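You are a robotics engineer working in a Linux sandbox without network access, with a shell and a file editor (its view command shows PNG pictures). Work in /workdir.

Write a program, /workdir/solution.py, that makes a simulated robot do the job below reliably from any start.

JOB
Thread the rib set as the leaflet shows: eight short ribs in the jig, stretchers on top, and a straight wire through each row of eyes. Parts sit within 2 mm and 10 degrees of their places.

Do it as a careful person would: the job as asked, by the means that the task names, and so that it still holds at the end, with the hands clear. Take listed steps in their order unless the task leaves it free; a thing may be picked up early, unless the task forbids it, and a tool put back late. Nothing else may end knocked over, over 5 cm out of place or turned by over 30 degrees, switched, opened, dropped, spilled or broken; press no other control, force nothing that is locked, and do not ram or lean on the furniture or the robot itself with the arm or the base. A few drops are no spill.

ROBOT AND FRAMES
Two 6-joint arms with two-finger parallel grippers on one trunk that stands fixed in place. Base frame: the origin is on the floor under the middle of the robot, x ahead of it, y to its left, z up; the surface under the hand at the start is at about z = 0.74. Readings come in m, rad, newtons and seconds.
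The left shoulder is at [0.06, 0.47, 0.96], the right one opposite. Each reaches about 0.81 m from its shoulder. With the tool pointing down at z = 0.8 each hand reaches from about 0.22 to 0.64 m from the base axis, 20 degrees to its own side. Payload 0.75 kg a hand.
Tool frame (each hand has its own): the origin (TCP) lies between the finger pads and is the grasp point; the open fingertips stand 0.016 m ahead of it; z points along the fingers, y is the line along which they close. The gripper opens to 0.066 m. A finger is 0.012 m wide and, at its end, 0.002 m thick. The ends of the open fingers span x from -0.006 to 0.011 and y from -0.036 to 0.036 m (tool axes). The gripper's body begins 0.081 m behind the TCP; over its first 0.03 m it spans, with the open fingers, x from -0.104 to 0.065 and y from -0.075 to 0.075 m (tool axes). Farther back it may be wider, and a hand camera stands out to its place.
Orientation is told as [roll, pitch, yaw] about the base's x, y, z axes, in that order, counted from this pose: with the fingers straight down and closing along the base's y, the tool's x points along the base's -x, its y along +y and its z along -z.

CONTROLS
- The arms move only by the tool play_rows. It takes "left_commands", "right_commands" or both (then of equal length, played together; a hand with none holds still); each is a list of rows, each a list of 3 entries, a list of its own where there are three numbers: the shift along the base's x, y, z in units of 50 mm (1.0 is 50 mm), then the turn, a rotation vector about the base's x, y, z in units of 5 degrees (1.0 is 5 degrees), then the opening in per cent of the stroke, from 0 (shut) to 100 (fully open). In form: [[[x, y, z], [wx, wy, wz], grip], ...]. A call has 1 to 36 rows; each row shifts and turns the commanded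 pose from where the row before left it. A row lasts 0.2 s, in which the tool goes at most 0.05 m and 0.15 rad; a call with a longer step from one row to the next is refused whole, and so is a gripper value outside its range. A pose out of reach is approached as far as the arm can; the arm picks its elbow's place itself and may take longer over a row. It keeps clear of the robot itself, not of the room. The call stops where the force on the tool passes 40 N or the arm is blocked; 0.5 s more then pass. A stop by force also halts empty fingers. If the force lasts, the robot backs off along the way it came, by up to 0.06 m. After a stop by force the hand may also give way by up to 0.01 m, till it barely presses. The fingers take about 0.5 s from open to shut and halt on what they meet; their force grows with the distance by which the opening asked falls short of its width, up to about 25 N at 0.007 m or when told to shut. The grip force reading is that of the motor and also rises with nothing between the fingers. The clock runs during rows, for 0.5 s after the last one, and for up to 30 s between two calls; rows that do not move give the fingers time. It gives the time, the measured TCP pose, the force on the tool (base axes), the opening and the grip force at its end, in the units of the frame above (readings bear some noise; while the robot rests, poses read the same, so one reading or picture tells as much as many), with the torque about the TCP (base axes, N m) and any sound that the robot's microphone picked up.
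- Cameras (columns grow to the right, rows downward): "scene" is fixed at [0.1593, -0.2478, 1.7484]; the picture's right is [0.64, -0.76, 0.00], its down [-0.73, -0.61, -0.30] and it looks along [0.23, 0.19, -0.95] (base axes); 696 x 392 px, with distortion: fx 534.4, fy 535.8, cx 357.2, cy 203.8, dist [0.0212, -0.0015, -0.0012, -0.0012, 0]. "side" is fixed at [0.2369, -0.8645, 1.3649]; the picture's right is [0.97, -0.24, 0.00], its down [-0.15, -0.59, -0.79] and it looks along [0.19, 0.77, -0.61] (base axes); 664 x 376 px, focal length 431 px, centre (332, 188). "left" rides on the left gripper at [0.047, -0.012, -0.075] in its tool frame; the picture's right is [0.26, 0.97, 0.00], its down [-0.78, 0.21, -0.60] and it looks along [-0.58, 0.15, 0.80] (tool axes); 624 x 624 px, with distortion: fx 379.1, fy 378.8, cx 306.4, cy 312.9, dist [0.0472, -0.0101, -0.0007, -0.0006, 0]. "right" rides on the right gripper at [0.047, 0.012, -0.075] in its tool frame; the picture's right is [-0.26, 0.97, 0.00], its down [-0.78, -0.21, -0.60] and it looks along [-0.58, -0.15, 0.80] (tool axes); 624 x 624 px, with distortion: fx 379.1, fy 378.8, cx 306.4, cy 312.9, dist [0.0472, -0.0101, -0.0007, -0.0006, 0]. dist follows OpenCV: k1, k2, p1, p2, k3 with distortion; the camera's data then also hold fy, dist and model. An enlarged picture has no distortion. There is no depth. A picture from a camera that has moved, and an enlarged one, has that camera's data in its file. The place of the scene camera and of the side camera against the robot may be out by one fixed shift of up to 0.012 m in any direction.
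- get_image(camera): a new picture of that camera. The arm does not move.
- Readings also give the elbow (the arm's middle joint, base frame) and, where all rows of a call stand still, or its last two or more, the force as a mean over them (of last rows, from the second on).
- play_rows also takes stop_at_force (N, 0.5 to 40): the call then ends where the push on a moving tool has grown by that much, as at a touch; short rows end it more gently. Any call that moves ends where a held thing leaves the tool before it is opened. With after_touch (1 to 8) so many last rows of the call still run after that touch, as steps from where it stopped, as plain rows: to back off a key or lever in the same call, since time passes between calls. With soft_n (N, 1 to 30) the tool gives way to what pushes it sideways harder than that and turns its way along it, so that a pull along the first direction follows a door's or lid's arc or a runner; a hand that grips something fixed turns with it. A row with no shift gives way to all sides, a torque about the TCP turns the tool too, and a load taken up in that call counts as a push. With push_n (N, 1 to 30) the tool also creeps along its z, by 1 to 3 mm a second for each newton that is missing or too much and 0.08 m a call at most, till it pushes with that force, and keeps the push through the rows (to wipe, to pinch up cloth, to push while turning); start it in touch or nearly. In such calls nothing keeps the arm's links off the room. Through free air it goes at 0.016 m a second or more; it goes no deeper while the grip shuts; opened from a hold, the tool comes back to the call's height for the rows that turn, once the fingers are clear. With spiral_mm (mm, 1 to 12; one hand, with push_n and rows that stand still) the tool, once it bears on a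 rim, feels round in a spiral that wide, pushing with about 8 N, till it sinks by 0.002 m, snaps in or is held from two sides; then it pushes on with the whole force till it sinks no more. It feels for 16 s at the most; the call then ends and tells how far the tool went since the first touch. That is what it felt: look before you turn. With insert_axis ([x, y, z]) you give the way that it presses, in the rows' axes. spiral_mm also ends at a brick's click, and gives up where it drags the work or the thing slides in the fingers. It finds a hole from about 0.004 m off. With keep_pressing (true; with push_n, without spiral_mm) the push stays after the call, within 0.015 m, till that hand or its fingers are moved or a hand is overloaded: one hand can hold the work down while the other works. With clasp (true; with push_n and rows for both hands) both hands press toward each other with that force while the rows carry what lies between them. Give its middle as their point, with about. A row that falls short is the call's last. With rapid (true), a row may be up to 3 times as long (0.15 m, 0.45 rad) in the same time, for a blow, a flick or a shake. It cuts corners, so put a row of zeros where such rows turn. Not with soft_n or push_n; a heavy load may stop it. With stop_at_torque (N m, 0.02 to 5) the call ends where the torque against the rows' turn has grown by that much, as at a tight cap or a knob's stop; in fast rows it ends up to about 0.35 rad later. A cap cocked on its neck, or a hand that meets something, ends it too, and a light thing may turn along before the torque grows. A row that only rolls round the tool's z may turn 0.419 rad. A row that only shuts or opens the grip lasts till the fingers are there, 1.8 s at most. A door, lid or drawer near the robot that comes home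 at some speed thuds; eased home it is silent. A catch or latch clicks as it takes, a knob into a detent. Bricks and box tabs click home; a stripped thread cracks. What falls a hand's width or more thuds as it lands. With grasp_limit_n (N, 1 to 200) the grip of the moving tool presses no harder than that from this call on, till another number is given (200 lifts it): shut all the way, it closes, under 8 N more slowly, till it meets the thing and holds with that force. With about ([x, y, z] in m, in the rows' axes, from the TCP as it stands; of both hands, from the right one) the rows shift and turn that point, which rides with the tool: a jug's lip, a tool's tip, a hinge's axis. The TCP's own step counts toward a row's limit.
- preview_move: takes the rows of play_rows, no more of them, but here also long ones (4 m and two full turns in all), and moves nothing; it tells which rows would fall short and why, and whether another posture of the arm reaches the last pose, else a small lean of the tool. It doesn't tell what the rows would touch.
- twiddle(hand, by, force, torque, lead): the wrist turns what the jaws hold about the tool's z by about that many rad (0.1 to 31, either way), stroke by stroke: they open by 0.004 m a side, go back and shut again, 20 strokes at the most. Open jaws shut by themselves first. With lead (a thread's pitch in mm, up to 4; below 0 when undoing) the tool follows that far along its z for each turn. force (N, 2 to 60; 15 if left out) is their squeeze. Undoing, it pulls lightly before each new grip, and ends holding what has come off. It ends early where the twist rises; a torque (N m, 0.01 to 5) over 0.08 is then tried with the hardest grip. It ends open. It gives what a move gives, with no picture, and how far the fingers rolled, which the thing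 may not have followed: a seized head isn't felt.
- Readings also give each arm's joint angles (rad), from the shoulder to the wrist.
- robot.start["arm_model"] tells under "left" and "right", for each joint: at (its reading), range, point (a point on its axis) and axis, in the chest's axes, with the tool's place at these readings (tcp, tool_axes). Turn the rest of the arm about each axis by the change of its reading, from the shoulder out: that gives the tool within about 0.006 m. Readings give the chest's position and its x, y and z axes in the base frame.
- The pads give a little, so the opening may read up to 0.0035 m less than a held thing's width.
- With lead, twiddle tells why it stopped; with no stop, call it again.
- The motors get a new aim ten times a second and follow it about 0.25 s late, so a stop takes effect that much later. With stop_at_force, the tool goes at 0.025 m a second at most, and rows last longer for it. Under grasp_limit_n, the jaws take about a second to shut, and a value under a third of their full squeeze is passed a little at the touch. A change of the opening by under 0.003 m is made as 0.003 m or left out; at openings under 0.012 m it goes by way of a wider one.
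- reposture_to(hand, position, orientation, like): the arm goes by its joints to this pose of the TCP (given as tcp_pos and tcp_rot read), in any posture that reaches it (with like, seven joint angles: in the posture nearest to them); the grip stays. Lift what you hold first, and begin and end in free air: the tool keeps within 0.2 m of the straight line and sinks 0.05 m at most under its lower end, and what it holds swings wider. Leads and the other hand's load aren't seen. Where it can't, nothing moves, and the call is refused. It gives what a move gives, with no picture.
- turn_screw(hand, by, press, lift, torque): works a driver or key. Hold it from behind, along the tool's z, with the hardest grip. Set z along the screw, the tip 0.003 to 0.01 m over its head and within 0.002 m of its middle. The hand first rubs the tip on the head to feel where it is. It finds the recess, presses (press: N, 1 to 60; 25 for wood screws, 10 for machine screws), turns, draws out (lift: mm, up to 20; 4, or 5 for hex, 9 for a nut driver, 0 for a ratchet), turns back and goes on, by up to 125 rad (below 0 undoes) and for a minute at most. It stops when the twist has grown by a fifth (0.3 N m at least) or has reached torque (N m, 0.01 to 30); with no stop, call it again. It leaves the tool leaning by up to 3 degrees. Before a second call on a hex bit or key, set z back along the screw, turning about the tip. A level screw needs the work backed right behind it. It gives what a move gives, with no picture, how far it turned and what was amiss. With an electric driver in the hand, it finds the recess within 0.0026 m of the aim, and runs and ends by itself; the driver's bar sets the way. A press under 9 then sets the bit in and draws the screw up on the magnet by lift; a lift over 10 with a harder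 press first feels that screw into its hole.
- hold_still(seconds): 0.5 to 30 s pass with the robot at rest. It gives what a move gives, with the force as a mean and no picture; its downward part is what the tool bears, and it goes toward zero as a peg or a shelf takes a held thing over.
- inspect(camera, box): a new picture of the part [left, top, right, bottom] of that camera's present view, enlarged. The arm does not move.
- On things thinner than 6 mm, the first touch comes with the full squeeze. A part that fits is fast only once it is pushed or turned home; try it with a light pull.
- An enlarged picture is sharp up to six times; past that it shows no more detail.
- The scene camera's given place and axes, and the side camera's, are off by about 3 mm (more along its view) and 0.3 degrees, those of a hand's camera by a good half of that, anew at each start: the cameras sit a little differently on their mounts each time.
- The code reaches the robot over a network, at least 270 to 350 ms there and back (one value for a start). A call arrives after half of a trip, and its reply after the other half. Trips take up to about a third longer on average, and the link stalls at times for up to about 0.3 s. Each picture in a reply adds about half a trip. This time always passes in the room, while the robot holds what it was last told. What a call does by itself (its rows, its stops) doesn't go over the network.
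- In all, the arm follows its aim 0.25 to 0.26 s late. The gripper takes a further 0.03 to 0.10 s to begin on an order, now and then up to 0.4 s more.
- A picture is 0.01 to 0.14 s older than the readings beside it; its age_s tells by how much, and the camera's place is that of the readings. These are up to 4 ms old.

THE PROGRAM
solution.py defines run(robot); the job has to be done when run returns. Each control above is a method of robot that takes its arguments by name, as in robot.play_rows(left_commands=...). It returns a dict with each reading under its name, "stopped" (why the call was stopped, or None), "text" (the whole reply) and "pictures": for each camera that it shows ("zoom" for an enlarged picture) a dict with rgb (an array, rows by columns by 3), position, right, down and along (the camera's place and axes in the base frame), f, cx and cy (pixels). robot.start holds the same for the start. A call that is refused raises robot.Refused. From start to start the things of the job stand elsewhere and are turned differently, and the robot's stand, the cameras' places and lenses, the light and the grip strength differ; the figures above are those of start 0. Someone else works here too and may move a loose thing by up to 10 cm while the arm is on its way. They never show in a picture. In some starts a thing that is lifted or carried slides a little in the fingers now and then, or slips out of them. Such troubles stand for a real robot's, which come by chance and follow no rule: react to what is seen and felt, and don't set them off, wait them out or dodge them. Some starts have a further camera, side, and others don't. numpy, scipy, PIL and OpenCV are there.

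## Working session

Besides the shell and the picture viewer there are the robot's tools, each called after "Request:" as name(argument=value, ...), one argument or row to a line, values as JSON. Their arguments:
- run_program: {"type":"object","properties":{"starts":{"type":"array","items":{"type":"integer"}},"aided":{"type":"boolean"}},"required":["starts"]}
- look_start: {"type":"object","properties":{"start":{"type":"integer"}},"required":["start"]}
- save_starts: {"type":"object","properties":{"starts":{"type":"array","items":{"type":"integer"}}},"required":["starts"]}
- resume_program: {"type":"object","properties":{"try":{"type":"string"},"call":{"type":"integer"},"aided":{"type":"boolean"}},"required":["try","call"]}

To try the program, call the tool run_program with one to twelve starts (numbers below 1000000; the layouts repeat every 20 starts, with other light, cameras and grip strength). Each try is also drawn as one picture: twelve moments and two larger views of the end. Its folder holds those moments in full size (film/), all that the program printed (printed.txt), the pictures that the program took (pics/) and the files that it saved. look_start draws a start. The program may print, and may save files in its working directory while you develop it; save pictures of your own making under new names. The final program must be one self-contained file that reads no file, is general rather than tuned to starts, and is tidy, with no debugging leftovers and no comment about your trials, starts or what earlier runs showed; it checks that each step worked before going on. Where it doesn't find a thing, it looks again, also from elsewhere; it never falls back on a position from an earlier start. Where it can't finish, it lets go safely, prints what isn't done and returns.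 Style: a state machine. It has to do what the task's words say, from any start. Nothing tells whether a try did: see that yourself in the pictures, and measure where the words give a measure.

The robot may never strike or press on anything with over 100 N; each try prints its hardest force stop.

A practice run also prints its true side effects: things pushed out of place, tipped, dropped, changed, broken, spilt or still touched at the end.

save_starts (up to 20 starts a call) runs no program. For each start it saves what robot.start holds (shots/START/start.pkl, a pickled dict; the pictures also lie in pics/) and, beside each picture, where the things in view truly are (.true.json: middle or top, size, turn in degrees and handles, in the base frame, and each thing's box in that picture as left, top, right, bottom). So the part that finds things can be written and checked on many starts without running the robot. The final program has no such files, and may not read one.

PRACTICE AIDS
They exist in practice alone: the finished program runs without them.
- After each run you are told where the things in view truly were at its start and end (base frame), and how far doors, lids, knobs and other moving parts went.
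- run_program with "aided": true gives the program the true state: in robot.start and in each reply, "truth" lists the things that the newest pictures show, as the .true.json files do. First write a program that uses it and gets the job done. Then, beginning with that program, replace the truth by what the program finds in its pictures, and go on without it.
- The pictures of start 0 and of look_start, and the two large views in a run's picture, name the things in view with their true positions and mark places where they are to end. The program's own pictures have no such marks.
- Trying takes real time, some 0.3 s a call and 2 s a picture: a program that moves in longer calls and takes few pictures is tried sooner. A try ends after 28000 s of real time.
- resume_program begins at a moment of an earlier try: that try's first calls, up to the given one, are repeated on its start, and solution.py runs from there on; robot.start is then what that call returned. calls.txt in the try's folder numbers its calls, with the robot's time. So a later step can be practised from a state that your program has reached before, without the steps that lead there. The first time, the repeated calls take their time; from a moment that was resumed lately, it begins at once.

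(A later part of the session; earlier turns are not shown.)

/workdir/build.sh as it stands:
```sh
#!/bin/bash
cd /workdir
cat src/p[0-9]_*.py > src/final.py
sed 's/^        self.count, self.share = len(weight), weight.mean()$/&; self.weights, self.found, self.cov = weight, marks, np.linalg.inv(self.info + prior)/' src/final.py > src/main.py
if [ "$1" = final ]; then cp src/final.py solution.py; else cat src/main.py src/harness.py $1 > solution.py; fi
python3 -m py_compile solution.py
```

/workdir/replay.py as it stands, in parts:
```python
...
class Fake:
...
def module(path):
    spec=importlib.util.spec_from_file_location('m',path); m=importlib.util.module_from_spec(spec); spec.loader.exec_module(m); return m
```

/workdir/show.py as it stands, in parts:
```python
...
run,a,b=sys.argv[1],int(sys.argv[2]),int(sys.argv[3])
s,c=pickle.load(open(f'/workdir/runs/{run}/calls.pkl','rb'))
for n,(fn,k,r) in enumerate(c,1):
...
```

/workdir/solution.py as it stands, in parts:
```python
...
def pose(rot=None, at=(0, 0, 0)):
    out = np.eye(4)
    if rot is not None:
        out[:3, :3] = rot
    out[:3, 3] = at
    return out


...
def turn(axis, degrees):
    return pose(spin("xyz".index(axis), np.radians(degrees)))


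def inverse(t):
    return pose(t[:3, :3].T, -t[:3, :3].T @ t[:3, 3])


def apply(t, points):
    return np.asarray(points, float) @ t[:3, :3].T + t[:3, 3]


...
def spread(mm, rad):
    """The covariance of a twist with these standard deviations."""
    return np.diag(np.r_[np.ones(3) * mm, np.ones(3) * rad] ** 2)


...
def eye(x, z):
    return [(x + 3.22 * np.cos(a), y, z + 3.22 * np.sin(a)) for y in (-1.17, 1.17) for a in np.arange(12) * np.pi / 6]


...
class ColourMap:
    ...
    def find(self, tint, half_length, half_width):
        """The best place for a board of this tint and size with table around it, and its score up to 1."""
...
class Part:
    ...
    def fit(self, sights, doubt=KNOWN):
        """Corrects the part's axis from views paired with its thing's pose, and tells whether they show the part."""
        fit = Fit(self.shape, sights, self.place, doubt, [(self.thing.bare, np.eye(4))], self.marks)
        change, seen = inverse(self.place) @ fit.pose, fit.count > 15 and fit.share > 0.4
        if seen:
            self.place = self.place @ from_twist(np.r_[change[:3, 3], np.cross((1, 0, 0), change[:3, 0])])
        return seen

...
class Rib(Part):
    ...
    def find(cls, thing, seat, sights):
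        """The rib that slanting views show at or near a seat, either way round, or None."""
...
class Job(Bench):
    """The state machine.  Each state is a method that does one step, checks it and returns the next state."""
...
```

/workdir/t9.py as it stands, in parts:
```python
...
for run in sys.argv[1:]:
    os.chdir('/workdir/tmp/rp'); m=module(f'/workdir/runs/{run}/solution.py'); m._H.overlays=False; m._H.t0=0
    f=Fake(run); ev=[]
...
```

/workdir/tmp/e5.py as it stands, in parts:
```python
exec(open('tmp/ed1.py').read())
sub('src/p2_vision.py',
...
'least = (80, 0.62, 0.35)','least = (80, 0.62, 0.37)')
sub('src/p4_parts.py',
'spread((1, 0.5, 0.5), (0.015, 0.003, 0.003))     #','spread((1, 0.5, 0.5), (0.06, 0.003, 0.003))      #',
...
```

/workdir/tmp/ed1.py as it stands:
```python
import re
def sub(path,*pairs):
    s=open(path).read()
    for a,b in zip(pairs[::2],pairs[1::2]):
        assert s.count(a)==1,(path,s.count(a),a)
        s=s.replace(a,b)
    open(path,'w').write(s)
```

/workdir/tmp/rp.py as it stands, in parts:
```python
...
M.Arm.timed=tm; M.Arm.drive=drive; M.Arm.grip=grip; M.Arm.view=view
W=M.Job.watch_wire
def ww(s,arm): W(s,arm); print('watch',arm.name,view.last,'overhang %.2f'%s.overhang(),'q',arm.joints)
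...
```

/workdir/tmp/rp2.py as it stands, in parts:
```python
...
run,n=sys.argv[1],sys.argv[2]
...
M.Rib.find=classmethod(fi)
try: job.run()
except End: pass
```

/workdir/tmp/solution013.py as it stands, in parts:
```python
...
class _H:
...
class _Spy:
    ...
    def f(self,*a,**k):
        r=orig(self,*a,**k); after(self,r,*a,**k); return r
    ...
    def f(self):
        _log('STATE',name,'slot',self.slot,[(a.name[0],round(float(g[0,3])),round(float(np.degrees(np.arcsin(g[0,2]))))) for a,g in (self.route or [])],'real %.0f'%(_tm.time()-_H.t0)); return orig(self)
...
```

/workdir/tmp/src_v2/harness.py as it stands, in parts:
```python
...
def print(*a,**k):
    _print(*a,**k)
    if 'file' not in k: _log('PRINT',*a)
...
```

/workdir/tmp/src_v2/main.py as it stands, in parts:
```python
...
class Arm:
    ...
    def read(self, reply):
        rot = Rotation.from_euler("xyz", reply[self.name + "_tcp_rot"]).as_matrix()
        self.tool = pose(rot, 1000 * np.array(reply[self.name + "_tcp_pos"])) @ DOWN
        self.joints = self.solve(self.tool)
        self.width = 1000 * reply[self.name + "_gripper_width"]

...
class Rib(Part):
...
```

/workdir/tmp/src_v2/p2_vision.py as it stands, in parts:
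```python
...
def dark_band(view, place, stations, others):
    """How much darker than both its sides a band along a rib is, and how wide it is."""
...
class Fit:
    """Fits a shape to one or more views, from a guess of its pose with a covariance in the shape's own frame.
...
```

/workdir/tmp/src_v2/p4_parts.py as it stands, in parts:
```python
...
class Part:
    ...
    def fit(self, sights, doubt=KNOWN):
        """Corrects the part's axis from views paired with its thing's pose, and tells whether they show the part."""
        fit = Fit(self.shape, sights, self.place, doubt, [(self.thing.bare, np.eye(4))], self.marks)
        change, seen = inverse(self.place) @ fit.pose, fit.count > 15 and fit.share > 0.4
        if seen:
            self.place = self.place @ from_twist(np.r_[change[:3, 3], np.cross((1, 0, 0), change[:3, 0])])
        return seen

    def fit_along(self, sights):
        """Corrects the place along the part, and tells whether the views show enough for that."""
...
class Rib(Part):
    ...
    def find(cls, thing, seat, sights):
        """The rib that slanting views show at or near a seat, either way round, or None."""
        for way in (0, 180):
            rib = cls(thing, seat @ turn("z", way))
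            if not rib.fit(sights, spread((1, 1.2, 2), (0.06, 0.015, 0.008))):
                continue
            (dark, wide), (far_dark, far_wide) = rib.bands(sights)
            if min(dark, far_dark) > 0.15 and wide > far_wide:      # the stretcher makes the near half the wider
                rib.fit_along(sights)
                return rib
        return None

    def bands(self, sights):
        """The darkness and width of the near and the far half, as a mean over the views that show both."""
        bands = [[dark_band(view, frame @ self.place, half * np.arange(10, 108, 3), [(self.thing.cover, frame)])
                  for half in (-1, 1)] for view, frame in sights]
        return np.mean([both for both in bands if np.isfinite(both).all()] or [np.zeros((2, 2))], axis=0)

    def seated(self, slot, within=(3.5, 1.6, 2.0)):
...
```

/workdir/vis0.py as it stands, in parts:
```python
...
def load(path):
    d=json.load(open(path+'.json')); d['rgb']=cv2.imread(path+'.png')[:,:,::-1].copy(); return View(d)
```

View /workdir/tmp/m.png

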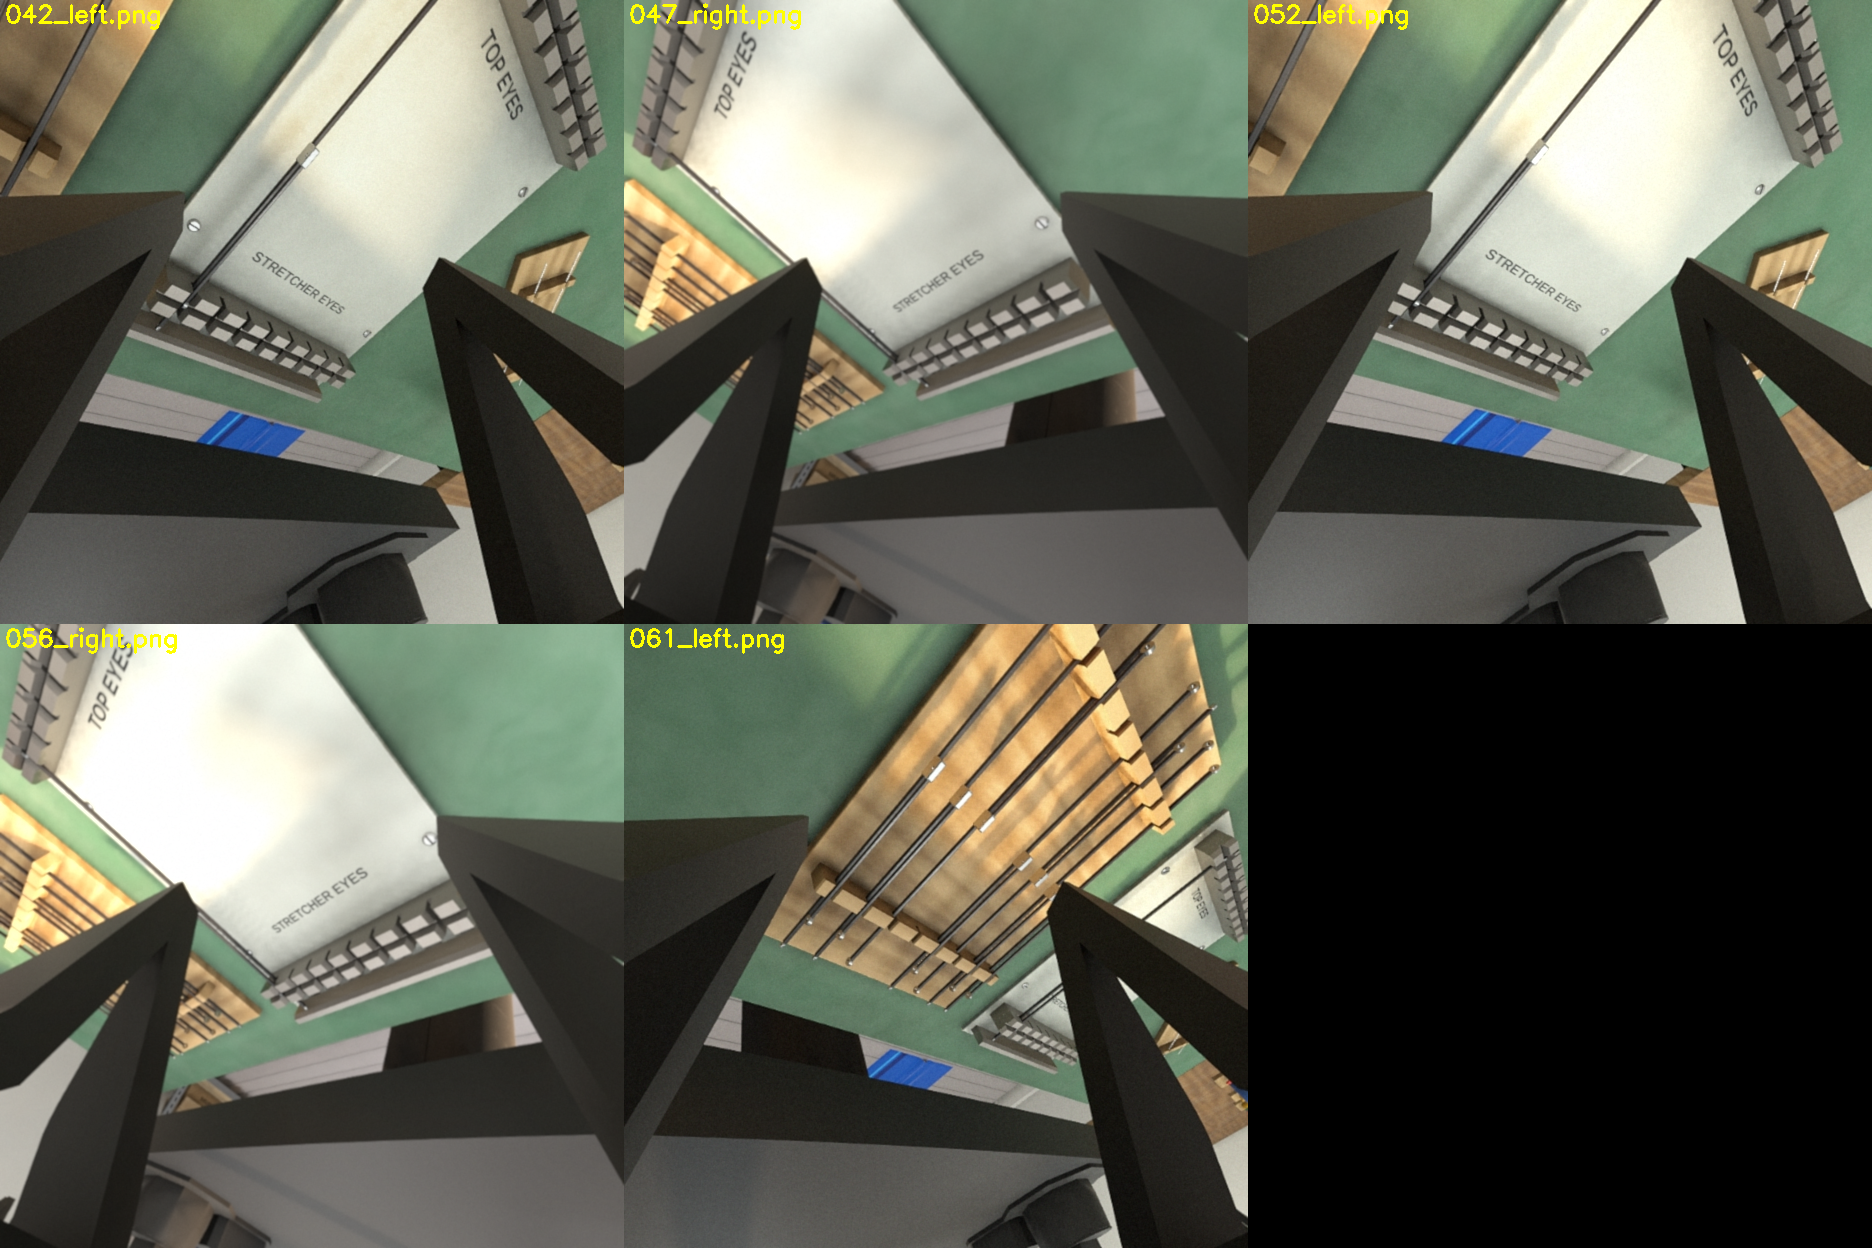

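```bash
cd /workdir; python3 - <<'E'
s=open('tmp/rp2.py').read()
s=s.replace("try: job.run()",'''B=M.Rib.bands
def ba(r,sights):
    if r.thing is job.jig and abs(r.place[1,3]-77)<5:
        print('  way',np.sign(r.place[0,0]),[ (np.round(np.linalg.norm((f@r.place)[:3,3])),np.round([M.dark_band(v,f@r.place,h*np.arange(10,108,3),[(r.thing.cover,f)]) for h in (-1,1)],2).ravel().tolist()) for v,f in sights])
    return B(r,sights)
M.Rib.bands=ba
FT=M.Fit.__init__
def ft(s,shape,sights,guess,*a,**k):
    FT(s,shape,sights,guess,*a,**k)
    if shape is M.RIB and len(sights)==2 and abs(guess[1,3]-77)<1: print('  fit',np.sign(guess[0,0]),s.count,round(s.share,2))
M.Fit.__init__=ft
try: job.run()''')
open('tmp/rp3.py','w').write(s)
E
timeout 500 python3 tmp/rp3.py 036 103312 2>&1 | grep -v ^watch | head -40; grep -n "AGAINST_WOOD" src/*.py | grep -v -E "main|final"; sed -n 1,60p src/p2_vision.py; cat tmp/ribs.py | head -50; ls tmp/*.pkl | tr '\n' ' '
```

```text
  fit 1.0 176 0.05
  fit -1.0 231 0.18
  fit 1.0 171 0.91
  way 1.0 [(np.float64(227.0), [0.69, 4.28, 0.74, 3.12]), (np.float64(330.0), [0.18, 1.73, 0.17, 4.36])]
  fit -1.0 158 0.77
  way -1.0 [(np.float64(227.0), [0.74, 3.09, 0.66, 4.45]), (np.float64(330.0), [0.17, 4.28, 0.18, 1.82])]
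cs/047_right SEATED 0 False [ 200.      0.57    0.06 -240.      0.31    0.05]
Setback: the rib is not seated.
  fit 1.0 179 0.83
  way 1.0 [(np.float64(226.0), [0.67, 4.02, 0.66, 2.81]), (np.float64(319.0), [0.2, 1.61, 0.17, 3.81])]
  fit -1.0 187 0.7
  way -1.0 [(np.float64(226.0), [0.67, 2.78, 0.68, 4.11]), (np.float64(320.0), [0.17, 3.9, 0.18, 2.15])]
cs/056_right SEATED 0 False [ 200.      0.65    0.36 -240.      0.24    0.04]
far ics/090_left (np.float64(18.224766344078095), np.float64(0.0029104871724836487))
  fit 1.0 122 0.61
  way 1.0 [(np.float64(319.0), [nan, nan, 0.38, 6.48]), (np.float64(220.0), [0.59, 1.93, 0.84, 5.08])]
  fit -1.0 161 0.73
  way -1.0 [(np.float64(319.0), [0.38, 6.33, nan, nan]), (np.float64(220.0), [0.84, 5.09, 0.64, 1.7])]
ics/090_left SEATED 0 False [ 199.97   -0.49    5.84 -239.97    0.15    0.93]
Setback: the rib is not seated.
DIVERGED runs/036_start103312/pics/094_right
src/p2_vision.py:82:AGAINST_WOOD = np.array([1.6, 0.4, -1])     # a measure of light in which a grey gleam on a rod counts as dark
src/p2_vision.py:92:    change[ROD, WOOD], change[WOOD, ROD] = AGAINST_WOOD, -AGAINST_WOOD
src/p2_vision.py:203:    light = tones @ AGAINST_WOOD


# --------------------------------------------------------------------------------------------------------- vision

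class View:
    """A picture with its camera.  `hidden` lists the shapes, with their poses to the camera, that cover parts of it."""

    def __init__(self, picture, place=None, hidden=()):
        self.rgb = np.asarray(picture["rgb"])
        self.height, self.width = self.rgb.shape[:2]
        self.f = np.array([picture["f"], picture.get("fy") or picture["f"]], float)
        self.centre = np.array([picture["cx"], picture["cy"]], float)
        self.dist = np.zeros(5) if picture.get("dist") is None else np.array(picture["dist"], float)
        self.place = self.stated_place(picture) if place is None else place
        self.hidden = list(hidden)
        self.tone = np.log(cv2.GaussianBlur(self.rgb.astype(np.float32), (0, 0), 0.7) + 60)
        self.arm = self.joints = None

    @staticmethod
    def stated_place(picture):
        axes = np.array([picture["right"], picture["down"], picture["along"]], float).T
        return pose(Rotation.from_matrix(axes).as_matrix(), np.array(picture["position"]) * 1000)

    def project(self, points):
        x, y = np.moveaxis(points[..., :2] / np.maximum(points[..., 2:], 1e-3), -1, 0)
        r = np.minimum(x * x + y * y, 2.5)
        k1, k2, p1, p2, k3 = self.dist
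        x, y, gain = np.clip(x, -5, 5), np.clip(y, -5, 5), 1 + r * (k1 + r * (k2 + r * k3))
        bent = [x * gain + 2 * p1 * x * y + p2 * (r + 2 * x * x), y * gain + p1 * (r + 2 * y * y) + 2 * p2 * x * y]
        return np.stack(bent, -1) * self.f + self.centre

    def inside(self, pixels, margin=3):
        return ((pixels > margin) & (pixels < (self.width - 1 - margin, self.height - 1 - margin))).all(-1)

    def shows(self, points, others=()):
        """Which of the points, given to the camera, are in the picture and not covered."""
        points = np.reshape(points, (-1, 3))
        depth = cast(self.hidden + list(others), points / np.maximum(points[:, 2:], 1e-3))[0]
        return (points[:, 2] > 15) & self.inside(self.project(points)) & (depth > points[:, 2] - 0.3)

    def motion(self, points, normals):
        """How far each point moves along its normal in the picture for a twist in the camera's frame."""
        pull = np.c_[normals, -(normals * points[:, :2]).sum(1) / points[:, 2]] * (self.f[0] / points[:, 2:])
        return np.c_[pull, np.cross(points, pull)]

    def across(self, pixels, normals, reach):
        """The tones along each normal, from -reach to reach pixels."""
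        offsets, along = np.arange(-reach, reach + 1), normals[:, ::-1] * (1, -1)
        return sum(sample(self.tone, (pixels + k * along)[:, None] + offsets[:, None] * normals[:, None])
                   for k in (-2, 0, 2)) / 3


def sample(image, pixels):
    pixels = pixels.astype(np.float32)
    return cv2.remap(image, pixels[..., 0], pixels[..., 1], cv2.INTER_LINEAR, borderMode=cv2.BORDER_REPLICATE)


def cast(scene, rays):
    """The depth, normal and stuff of the first solid that each ray (x, y, 1) meets."""
    depth, normal, stuff = np.full(len(rays), np.inf), np.zeros((len(rays), 3)), np.zeros(len(rays), int)
import sys; sys.path.insert(0,'/workdir')
from dv import *
R=[r for f in sorted(glob.glob('/workdir/tmp/ribs_*.pkl')) for r in pickle.load(open(f,'rb'))]
def kind(r):
    s=r['st']
    if 'inspect_load' in s: return 'hand'
    if 'check_rib' in s: return 'check'
    if 'pass_rib' in s: return 'pass2' if 'close_on' in s else 'pass1'
    return 'take2' if 'close_on' in s else 'take1'
for r in R: r['kind']=kind(r)
def viewof(r):
    return View(loadpic(r['pic']),r['place'],[(hand_mask(round(r['width']*2)/2),inverse(r['mount']))])
def strip(v,P,x0,x1,z,k=6,hw=7):
    xs=np.arange(x0,x1,1/k); ys=np.arange(-hw,hw,1/k)
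    g=np.stack(np.meshgrid(xs,ys,[z],indexing='xy'),-1)[:,:,0]
    px=v.project(apply(P,g)).astype(np.float32)
    im=cv2.remap(v.rgb,px[...,0],px[...,1],cv2.INTER_CUBIC)
    return np.clip(255*(im/255.)**.7,0,255).astype(np.uint8)
tmp/at.pkl tmp/err1.pkl tmp/ev_005_start0.pkl tmp/ev_005_start2.pkl tmp/ev_005_start3.pkl tmp/hover.pkl tmp/hposes.pkl tmp/hviews.pkl tmp/hviews2.pkl tmp/jposes.pkl tmp/jviews.pkl tmp/mount.pkl tmp/over12.pkl tmp/over16.pkl tmp/poses0.pkl tmp/poses1.pkl tmp/pviews.pkl tmp/res.pkl tmp/ribs_010_start0.pkl tmp/ribs_010_start1.pkl tmp/ribs_010_start10.pkl tmp/ribs_010_start11.pkl tmp/ribs_010_start2.pkl tmp/ribs_010_start3.pkl tmp/ribs_010_start4.pkl tmp/ribs_010_start5.pkl tmp/ribs_010_start6.pkl tmp/ribs_010_start8.pkl tmp/servo.pkl tmp/servores.pkl tmp/sv_012_start26.pkl tmp/sv_012_start28.pkl tmp/sviews.pkl tmp/wviews.pkl 
```

Request:
save_starts(
  starts=[201,4302,15603,27804,33305,48906,52007,69108,70409,81110,92211],
)

```text
shots/201: start.pkl, pics/000_scene.true.json, pics/000_right.true.json, pics/000_left.true.json, pics/000_side.true.json
shots/4302: start.pkl, pics/000_scene.true.json, pics/000_right.true.json, pics/000_left.true.json, pics/000_side.true.json
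shots/15603: start.pkl, pics/000_scene.true.json, pics/000_right.true.json, pics/000_left.true.json, pics/000_side.true.json
shots/27804: start.pkl, pics/000_scene.true.json, pics/000_right.true.json, pics/000_left.true.json, pics/000_side.true.json
shots/33305: start.pkl, pics/000_scene.true.json, pics/000_right.true.json, pics/000_left.true.json, pics/000_side.true.json
shots/48906: start.pkl, pics/000_scene.true.json, pics/000_right.true.json, pics/000_left.true.json, pics/000_side.true.json
shots/52007: start.pkl, pics/000_scene.true.json, pics/000_right.true.json, pics/000_left.true.json, pics/000_side.true.json
shots/69108: start.pkl, pics/000_scene.true.json, pics/000_right.true.json, pics/000_left.true.json, pics/000_side.true.json
shots/70409: start.pkl, pics/000_scene.true.json, pics/000_right.true.json, pics/000_left.true.json, pics/000_side.true.json
shots/81110: start.pkl, pics/000_scene.true.json, pics/000_right.true.json, pics/000_left.true.json, pics/000_side.true.json
shots/92211: start.pkl, pics/000_scene.true.json, pics/000_right.true.json, pics/000_left.true.json, pics/000_side.true.json
```

```bash
cd /workdir; nproc; cat > tmp/bcol.py <<'E'
"""Collects per-view band figures of every Rib.find in recorded tries."""
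import sys,os,glob,pickle,io,contextlib; sys.path.insert(0,'/workdir')
import numpy as np
run=sys.argv[1]; out=[]
def hook(M,getjob):
    F=M.Rib.find.__func__
    def fi(c,t,seat,sights):
        rec=dict(run=run,thing=t.name,y=seat[1,3],ways=[],pics=[getattr(v,'n',None) for v,_ in sights])
        for way in (0,180):
            rib=c(t,seat@M.turn('z',way))
            f=M.Fit(rib.shape,sights,rib.place,M.spread((1,1.2,2),(0.06,0.015,0.008)),[(t.bare,np.eye(4))],rib.marks)
            ok=rib.fit(sights,M.spread((1,1.2,2),(0.06,0.015,0.008)))
            b=np.array([[M.dark_band(v,fr@rib.place,h*np.arange(10,108,3),[(t.cover,fr)]) for h in (-1,1)] for v,fr in sights])
            st=np.array([(-100,0,0),(120,0,0)])
            rec['ways'].append(dict(ok=ok,count=f.count,share=f.share,bands=b,dist=[np.linalg.norm((fr@rib.place)[:3,3]) for v,fr in sights],miss=M.apply(M.inverse(seat@M.turn('z',way))@rib.place,st)-st))
        r=F(c,t,seat,sights); rec['verdict']=None if r is None else int(r.place[0,0]<0); out.append(rec); return r
    M.Rib.find=classmethod(fi)
if os.path.exists(f'/workdir/runs/{run}/calls.pkl'):
    import replay; os.makedirs('/tmp/rp/'+run,exist_ok=True); os.chdir('/tmp/rp/'+run)
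    M=replay.module(f'/workdir/runs/{run}/solution.py'); M._H.overlays=False; hook(M,None)
    try:
        with contextlib.redirect_stdout(io.StringIO()): M.run(replay.Fake(run))
    except replay.End: pass
else:
    s=open('/workdir/tmp/rp.py').read(); s=s[:s.index("W=M.Job.watch_wire")]
    sys.argv=['',*run.split('_start')]; g={}
    exec(s,g); hook(g['M'],None)
    try:
        with contextlib.redirect_stdout(io.StringIO()): g['job'].run()
    except g['End']: pass
pickle.dump(out,open(f'/workdir/tmp/bands_{run}.pkl','wb')); print(run,len(out))
E
ls -d runs/028_* runs/029_* runs/036_* | sed 's/runs\///' | OMP_NUM_THREADS=1 timeout 570 xargs -P $(nproc) -n1 python3 tmp/bcol.py 2>&1 | tail -40 | tr '\n' ';'
```

```text
2
029_start1012 48;029_start23 48;029_start25 56;029_start24 112;029_start29 48;029_start30 48;029_start42 48;029_start86 48;036_start103312 34;036_start15603 32;036_start201 40;036_start27804 19;036_start33305 18;Traceback (most recent call last):;  File "/workdir/tmp/bcol.py", line 29, in <module>;    with contextlib.redirect_stdout(io.StringIO()): g['job'].run();                                                    ~~~~~~~~~~~~^^;  File "/workdir/runs/036_start48906/solution.py", line 1257, in run;    state = state();  File "/workdir/runs/036_start48906/solution.py", line 1287, in survey;    in_jig, before = self.ribs_in(self.jig, map(jig_seat, range(8)), self.arms), self.filled;                     ~~~~~~~~~~~~^^^^^^^^^^^^^^^^^^^^^^^^^^^^^^^^^^^^^^^^^^^^^^;  File "/workdir/runs/036_start48906/solution.py", line 1169, in ribs_in;    sights = self.overviews(thing, arms);  File "/workdir/runs/036_start48906/solution.py", line 1148, in overviews;    sights = [self.overview(thing, arms)];              ~~~~~~~~~~~~~^^^^^^^^^^^^^;  File "/workdir/runs/036_start48906/solution.py",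 line 1141, in overview;    for _, along in zip(self.guesses(thing), (0, 40, -40, 70, -70)):;                    ~~~^^^^^^^^^^^^^^^^^^^^^^^^^^^^^^^^^^^^^^^^^^^^;  File "/workdir/runs/036_start48906/solution.py", line 1120, in guesses;    views = [View(self.robot.get_image(camera=name)["pictures"][name]) for name in fixed];                  ^^^^^^^^^^^^^^^^^^^^;AttributeError: 'Rob' object has no attribute 'get_image';036_start4302 40;036_start52007 16;036_start70409 18;036_start69108 32;036_start92211 19;036_start81110 48;
```

```bash
cd /workdir; ls runs/036_*/pics/*scene.png | grep -v 000_; ls tmp/bands_* | wc -l; cat > tmp/ban.py <<'E'
import glob,pickle,numpy as np
np.set_printoptions(precision=2,suppress=True,linewidth=200)
R=[r for f in sorted(glob.glob('tmp/bands_*.pkl')) for r in pickle.load(open(f,'rb'))]
def mean(b):
    g=[x for x in b if np.isfinite(x).all()]; return np.mean(g or [np.zeros((2,2))],axis=0)
def best(b):
    g=[x for x in b if np.isfinite(x).all()]; return max(g,key=lambda x:x[:,0].min(),default=np.zeros((2,2)))
def wts(b):
    g=np.array([x for x in b if np.isfinite(x).all()] or [np.zeros((2,2))]); return np.average(g,axis=0,weights=g[:,:,0].min(1)**2+1e-9)
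for thing in ('jig','rib holder'):
    P=[r for r in R if r['thing']==thing and r['verdict'] is not None and r['run']!='036_start103312']; E=[r for r in R if r['thing']==thing and r['verdict'] is None]
    print(thing,len(P),len(E))
    for f in (mean,best,wts):
        m=np.array([f(r['ways'][r['verdict']]['bands']) for r in P]); d=m[:,0,1]-m[:,1,1]
        w=[f(r['ways'][1-r['verdict']]['bands']) for r in P if r['ways'][1-r['verdict']]['ok']]; w=np.array(w); dw=w[:,0,1]-w[:,1,1]
        e=[f(x['bands'])[:,0].min() for r in E for x in r['ways'] if x['ok']]
        print(' ',f.__name__,'margin',np.sort(d)[:6],np.median(d).round(2),'wrong way',np.sort(dw)[-5:],'dark',np.sort(m[:,:,0].min(1))[:4],'empty',np.sort(e)[-4:],len(e))
    rows=np.array([[b[:,0].min(),b[0,1]-b[1,1],D] for r in P for b,D in zip(r['ways'][r['verdict']]['bands'],r['ways'][r['verdict']]['dist']) if np.isfinite(b).all()])
    for lo,hi in ((0,.15),(.15,.25),(.25,.35),(.35,.5),(.5,.7),(.7,3)):
        s=(rows[:,0]>=lo)&(rows[:,0]<hi)
        if s.any(): print('   dark',lo,hi,s.sum(),'margin pct',np.percentile(rows[s,1],(0,2,10,50,90)),'dist',rows[s,2].mean().round())
    ds=np.array([r['ways'][r['verdict']]['share']-r['ways'][1-r['verdict']]['share'] for r in P]); print('   share diff',np.percentile(ds,(0,1,5,50)))
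    nv=[sum(np.isfinite(b).all() for b in r['ways'][r['verdict']]['bands']) for r in P]; print('   views',np.bincount(nv))
E
python3 tmp/ban.py
```

```text
29
jig 790 243
  mean margin [0.65 0.7  0.84 0.85 0.86 0.9 ] 2.58 wrong way [-1.   -0.95 -0.86 -0.7  -0.65] dark [0.33 0.33 0.34 0.34] empty [] 0
  best margin [-0.13  0.06  0.38  0.39  0.4   0.4 ] 2.42 wrong way [-0.44 -0.42 -0.39 -0.39 -0.29] dark [0.4  0.41 0.41 0.41] empty [] 0
  wts margin [0.34 0.35 0.63 0.63 0.67 0.72] 2.56 wrong way [-0.73 -0.71 -0.67 -0.66 -0.58] dark [0.36 0.36 0.37 0.37] empty [] 0
   dark 0 0.15 2 margin pct [1.91 1.92 1.93 2.   2.06] dist 329.0
   dark 0.15 0.25 27 margin pct [1.52 1.77 2.2  2.37 2.54] dist 327.0
   dark 0.25 0.35 78 margin pct [0.59 1.04 1.65 2.02 2.29] dist 328.0
   dark 0.35 0.5 124 margin pct [0.38 0.52 1.13 1.77 2.69] dist 301.0
   dark 0.5 0.7 810 margin pct [-0.13  0.79  1.7   2.71  3.47] dist 264.0
   dark 0.7 3 499 margin pct [0.4  0.84 1.24 2.57 3.12] dist 269.0
   share diff [0.06 0.13 0.16 0.27]
   views [  0  40 750]
rib holder 228 5
  mean margin [1.82 1.9  1.92 1.94 1.95 1.96] 2.8 wrong way [-1.98 -1.93 -1.89 -1.88 -1.84] dark [0.27 0.28 0.31 0.42] empty [] 0
  best margin [0.55 0.65 0.7  0.72 0.73 0.73] 2.71 wrong way [-0.78 -0.75 -0.6  -0.58 -0.53] dark [0.27 0.28 0.31 0.52] empty [] 0
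  wts margin [0.83 0.91 0.93 0.95 0.96 0.99] 2.83 wrong way [-1.03 -0.96 -0.88 -0.82 -0.78] dark [0.27 0.28 0.31 0.48] empty [] 0
   dark 0.15 0.25 22 margin pct [2.61 2.75 3.09 3.44 3.58] dist 335.0
   dark 0.25 0.35 34 margin pct [2.41 2.44 2.61 3.03 3.57] dist 329.0
   dark 0.35 0.5 2 margin pct [2.49 2.49 2.51 2.59 2.67] dist 327.0
   dark 0.5 0.7 177 margin pct [0.72 0.78 1.91 2.94 3.63] dist 269.0
   dark 0.7 3 218 margin pct [0.55 0.83 1.52 2.75 3.6 ] dist 264.0
   share diff [0.1  0.13 0.17 0.27]
   views [  0   3 225]
```

```bash
cd /workdir; python3 - <<'E'
exec(open('tmp/ed1.py').read())
sub('src/p4_parts.py',
'''        """Corrects the part's axis from views paired with its thing's pose, and tells whether they show the part."""
''','''        """Corrects the part's axis from views paired with its thing's pose.  Gives how well they match, or zero."""
''',
'''        return seen
''','''        return fit.share if seen else 0
''',
'''        """The rib that slanting views show at or near a seat, either way round, or None."""
        for way in (0, 180):
            rib = cls(thing, seat @ turn("z", way))
            if not rib.fit(sights, spread((1, 1.2, 2), (0.06, 0.015, 0.008))):
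                continue
            (dark, wide), (far_dark, far_wide) = rib.bands(sights)
            if min(dark, far_dark) > 0.15 and wide > far_wide:      # the stretcher makes the near half the wider
                rib.fit_along(sights)
                return rib
        return None
''','''        """The rib that slanting views show at or near a seat, the way round that matches them best, or None."""
        options = []
        for way in (0, 180):
            rib = cls(thing, seat @ turn("z", way))
            match = rib.fit(sights, spread((1, 1.2, 2), (0.06, 0.015, 0.008)))
            (dark, wide), (far_dark, far_wide) = rib.bands(sights)
            if match and min(dark, far_dark) > 0.15 and wide > far_wide - 1:
                options.append((match + 0.05 * (wide - far_wide), rib))     # the stretcher widens the near half
        _, rib = max(options, key=lambda option: option[0], default=(0, None))
        if rib:
            rib.fit_along(sights)
        return rib
''',
'''        """The darkness and width of the near and the far half, as a mean over the views that show both."""
''','''        """The darkness and width of the near and the far half, over the views that show both, weighted by contrast."""
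''',
'''        return np.mean([both for both in bands if np.isfinite(both).all()] or [np.zeros((2, 2))], axis=0)
''','''        bands = np.array([both for both in bands if np.isfinite(both).all()] or [np.zeros((2, 2))])
        return np.average(bands, axis=0, weights=bands[:, :, 0].min(1) + 1e-6)
''')
E
./build.sh final; awk 'length>120' solution.py; cat >> tmp/ban.py <<'E'
def lin(b):
    g=np.array([x for x in b if np.isfinite(x).all()] or [np.zeros((2,2))]); return np.average(g,axis=0,weights=g[:,:,0].min(1)+1e-6)
gaps=[];bm=[]
for r in R:
    sc=[]
    for x in r['ways']:
        (d,w),(fd,fw)=lin(x['bands']); sc.append((x['share']+.05*(w-fw),bool(x['ok'] and min(d,fd)>.15 and w>fw-1),w-fw))
    o=[i for i in (0,1) if sc[i][1]]; v=max(o,key=lambda i:sc[i][0],default=None)
    if v!=r['verdict']: print('CHANGED',r['run'],r['thing'],r['y'],r['verdict'],v,np.round(sc,2).tolist())
    if v is not None: gaps.append(sc[v][0]-sc[1-v][0]); bm.append(sc[v][2])
print('least gaps',np.sort(gaps)[:6],'least band margins',np.sort(bm)[:6])
E
python3 tmp/ban.py | tail -4
python3 - <<'E'
import glob,pickle,numpy as np
R=[r for f in sorted(glob.glob('/workdir/tmp/bands_*.pkl')) for r in pickle.load(open(f,'rb'))]
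np.set_printoptions(precision=2,suppress=True,linewidth=200)
P=[r for r in R if r['thing']=='jig' and r['verdict']==0]
m=np.array([r['ways'][0]['miss'].ravel() for r in P]); print('miss pct',np.percentile(np.abs(m),(50,99,100),axis=0))
print('share',np.percentile([r['ways'][0]['share'] for r in P],(0,1,10,50)))
E=[r for r in R if r['verdict'] is None]; print('empty share',np.sort([max(w['share'] for w in r['ways']) for r in E])[-6:])
E
```

```text
CHANGED 036_start103312 jig 77.0 1 0 [[0.93, 1.0, 0.42], [0.74, 1.0, -0.57]]
CHANGED 036_start103312 jig 77.0 1 0 [[0.86, 1.0, 0.51], [0.66, 1.0, -0.71]]
CHANGED 036_start103312 rib holder 84.0 1 0 [[0.87, 1.0, 0.74], [0.52, 1.0, -0.76]]
least gaps [0.14 0.16 0.17 0.19 0.2  0.2 ] least band margins [0.18 0.42 0.51 0.62 0.64 0.66]
miss pct [[0.   0.31 0.27 0.   0.35 0.18]
 [0.   0.84 0.63 0.   0.69 0.56]
 [0.   0.95 0.76 0.01 1.67 1.43]]
share [0.67 0.74 0.81 0.86]
empty share [0.2  0.2  0.2  0.21 0.21 0.21]
```

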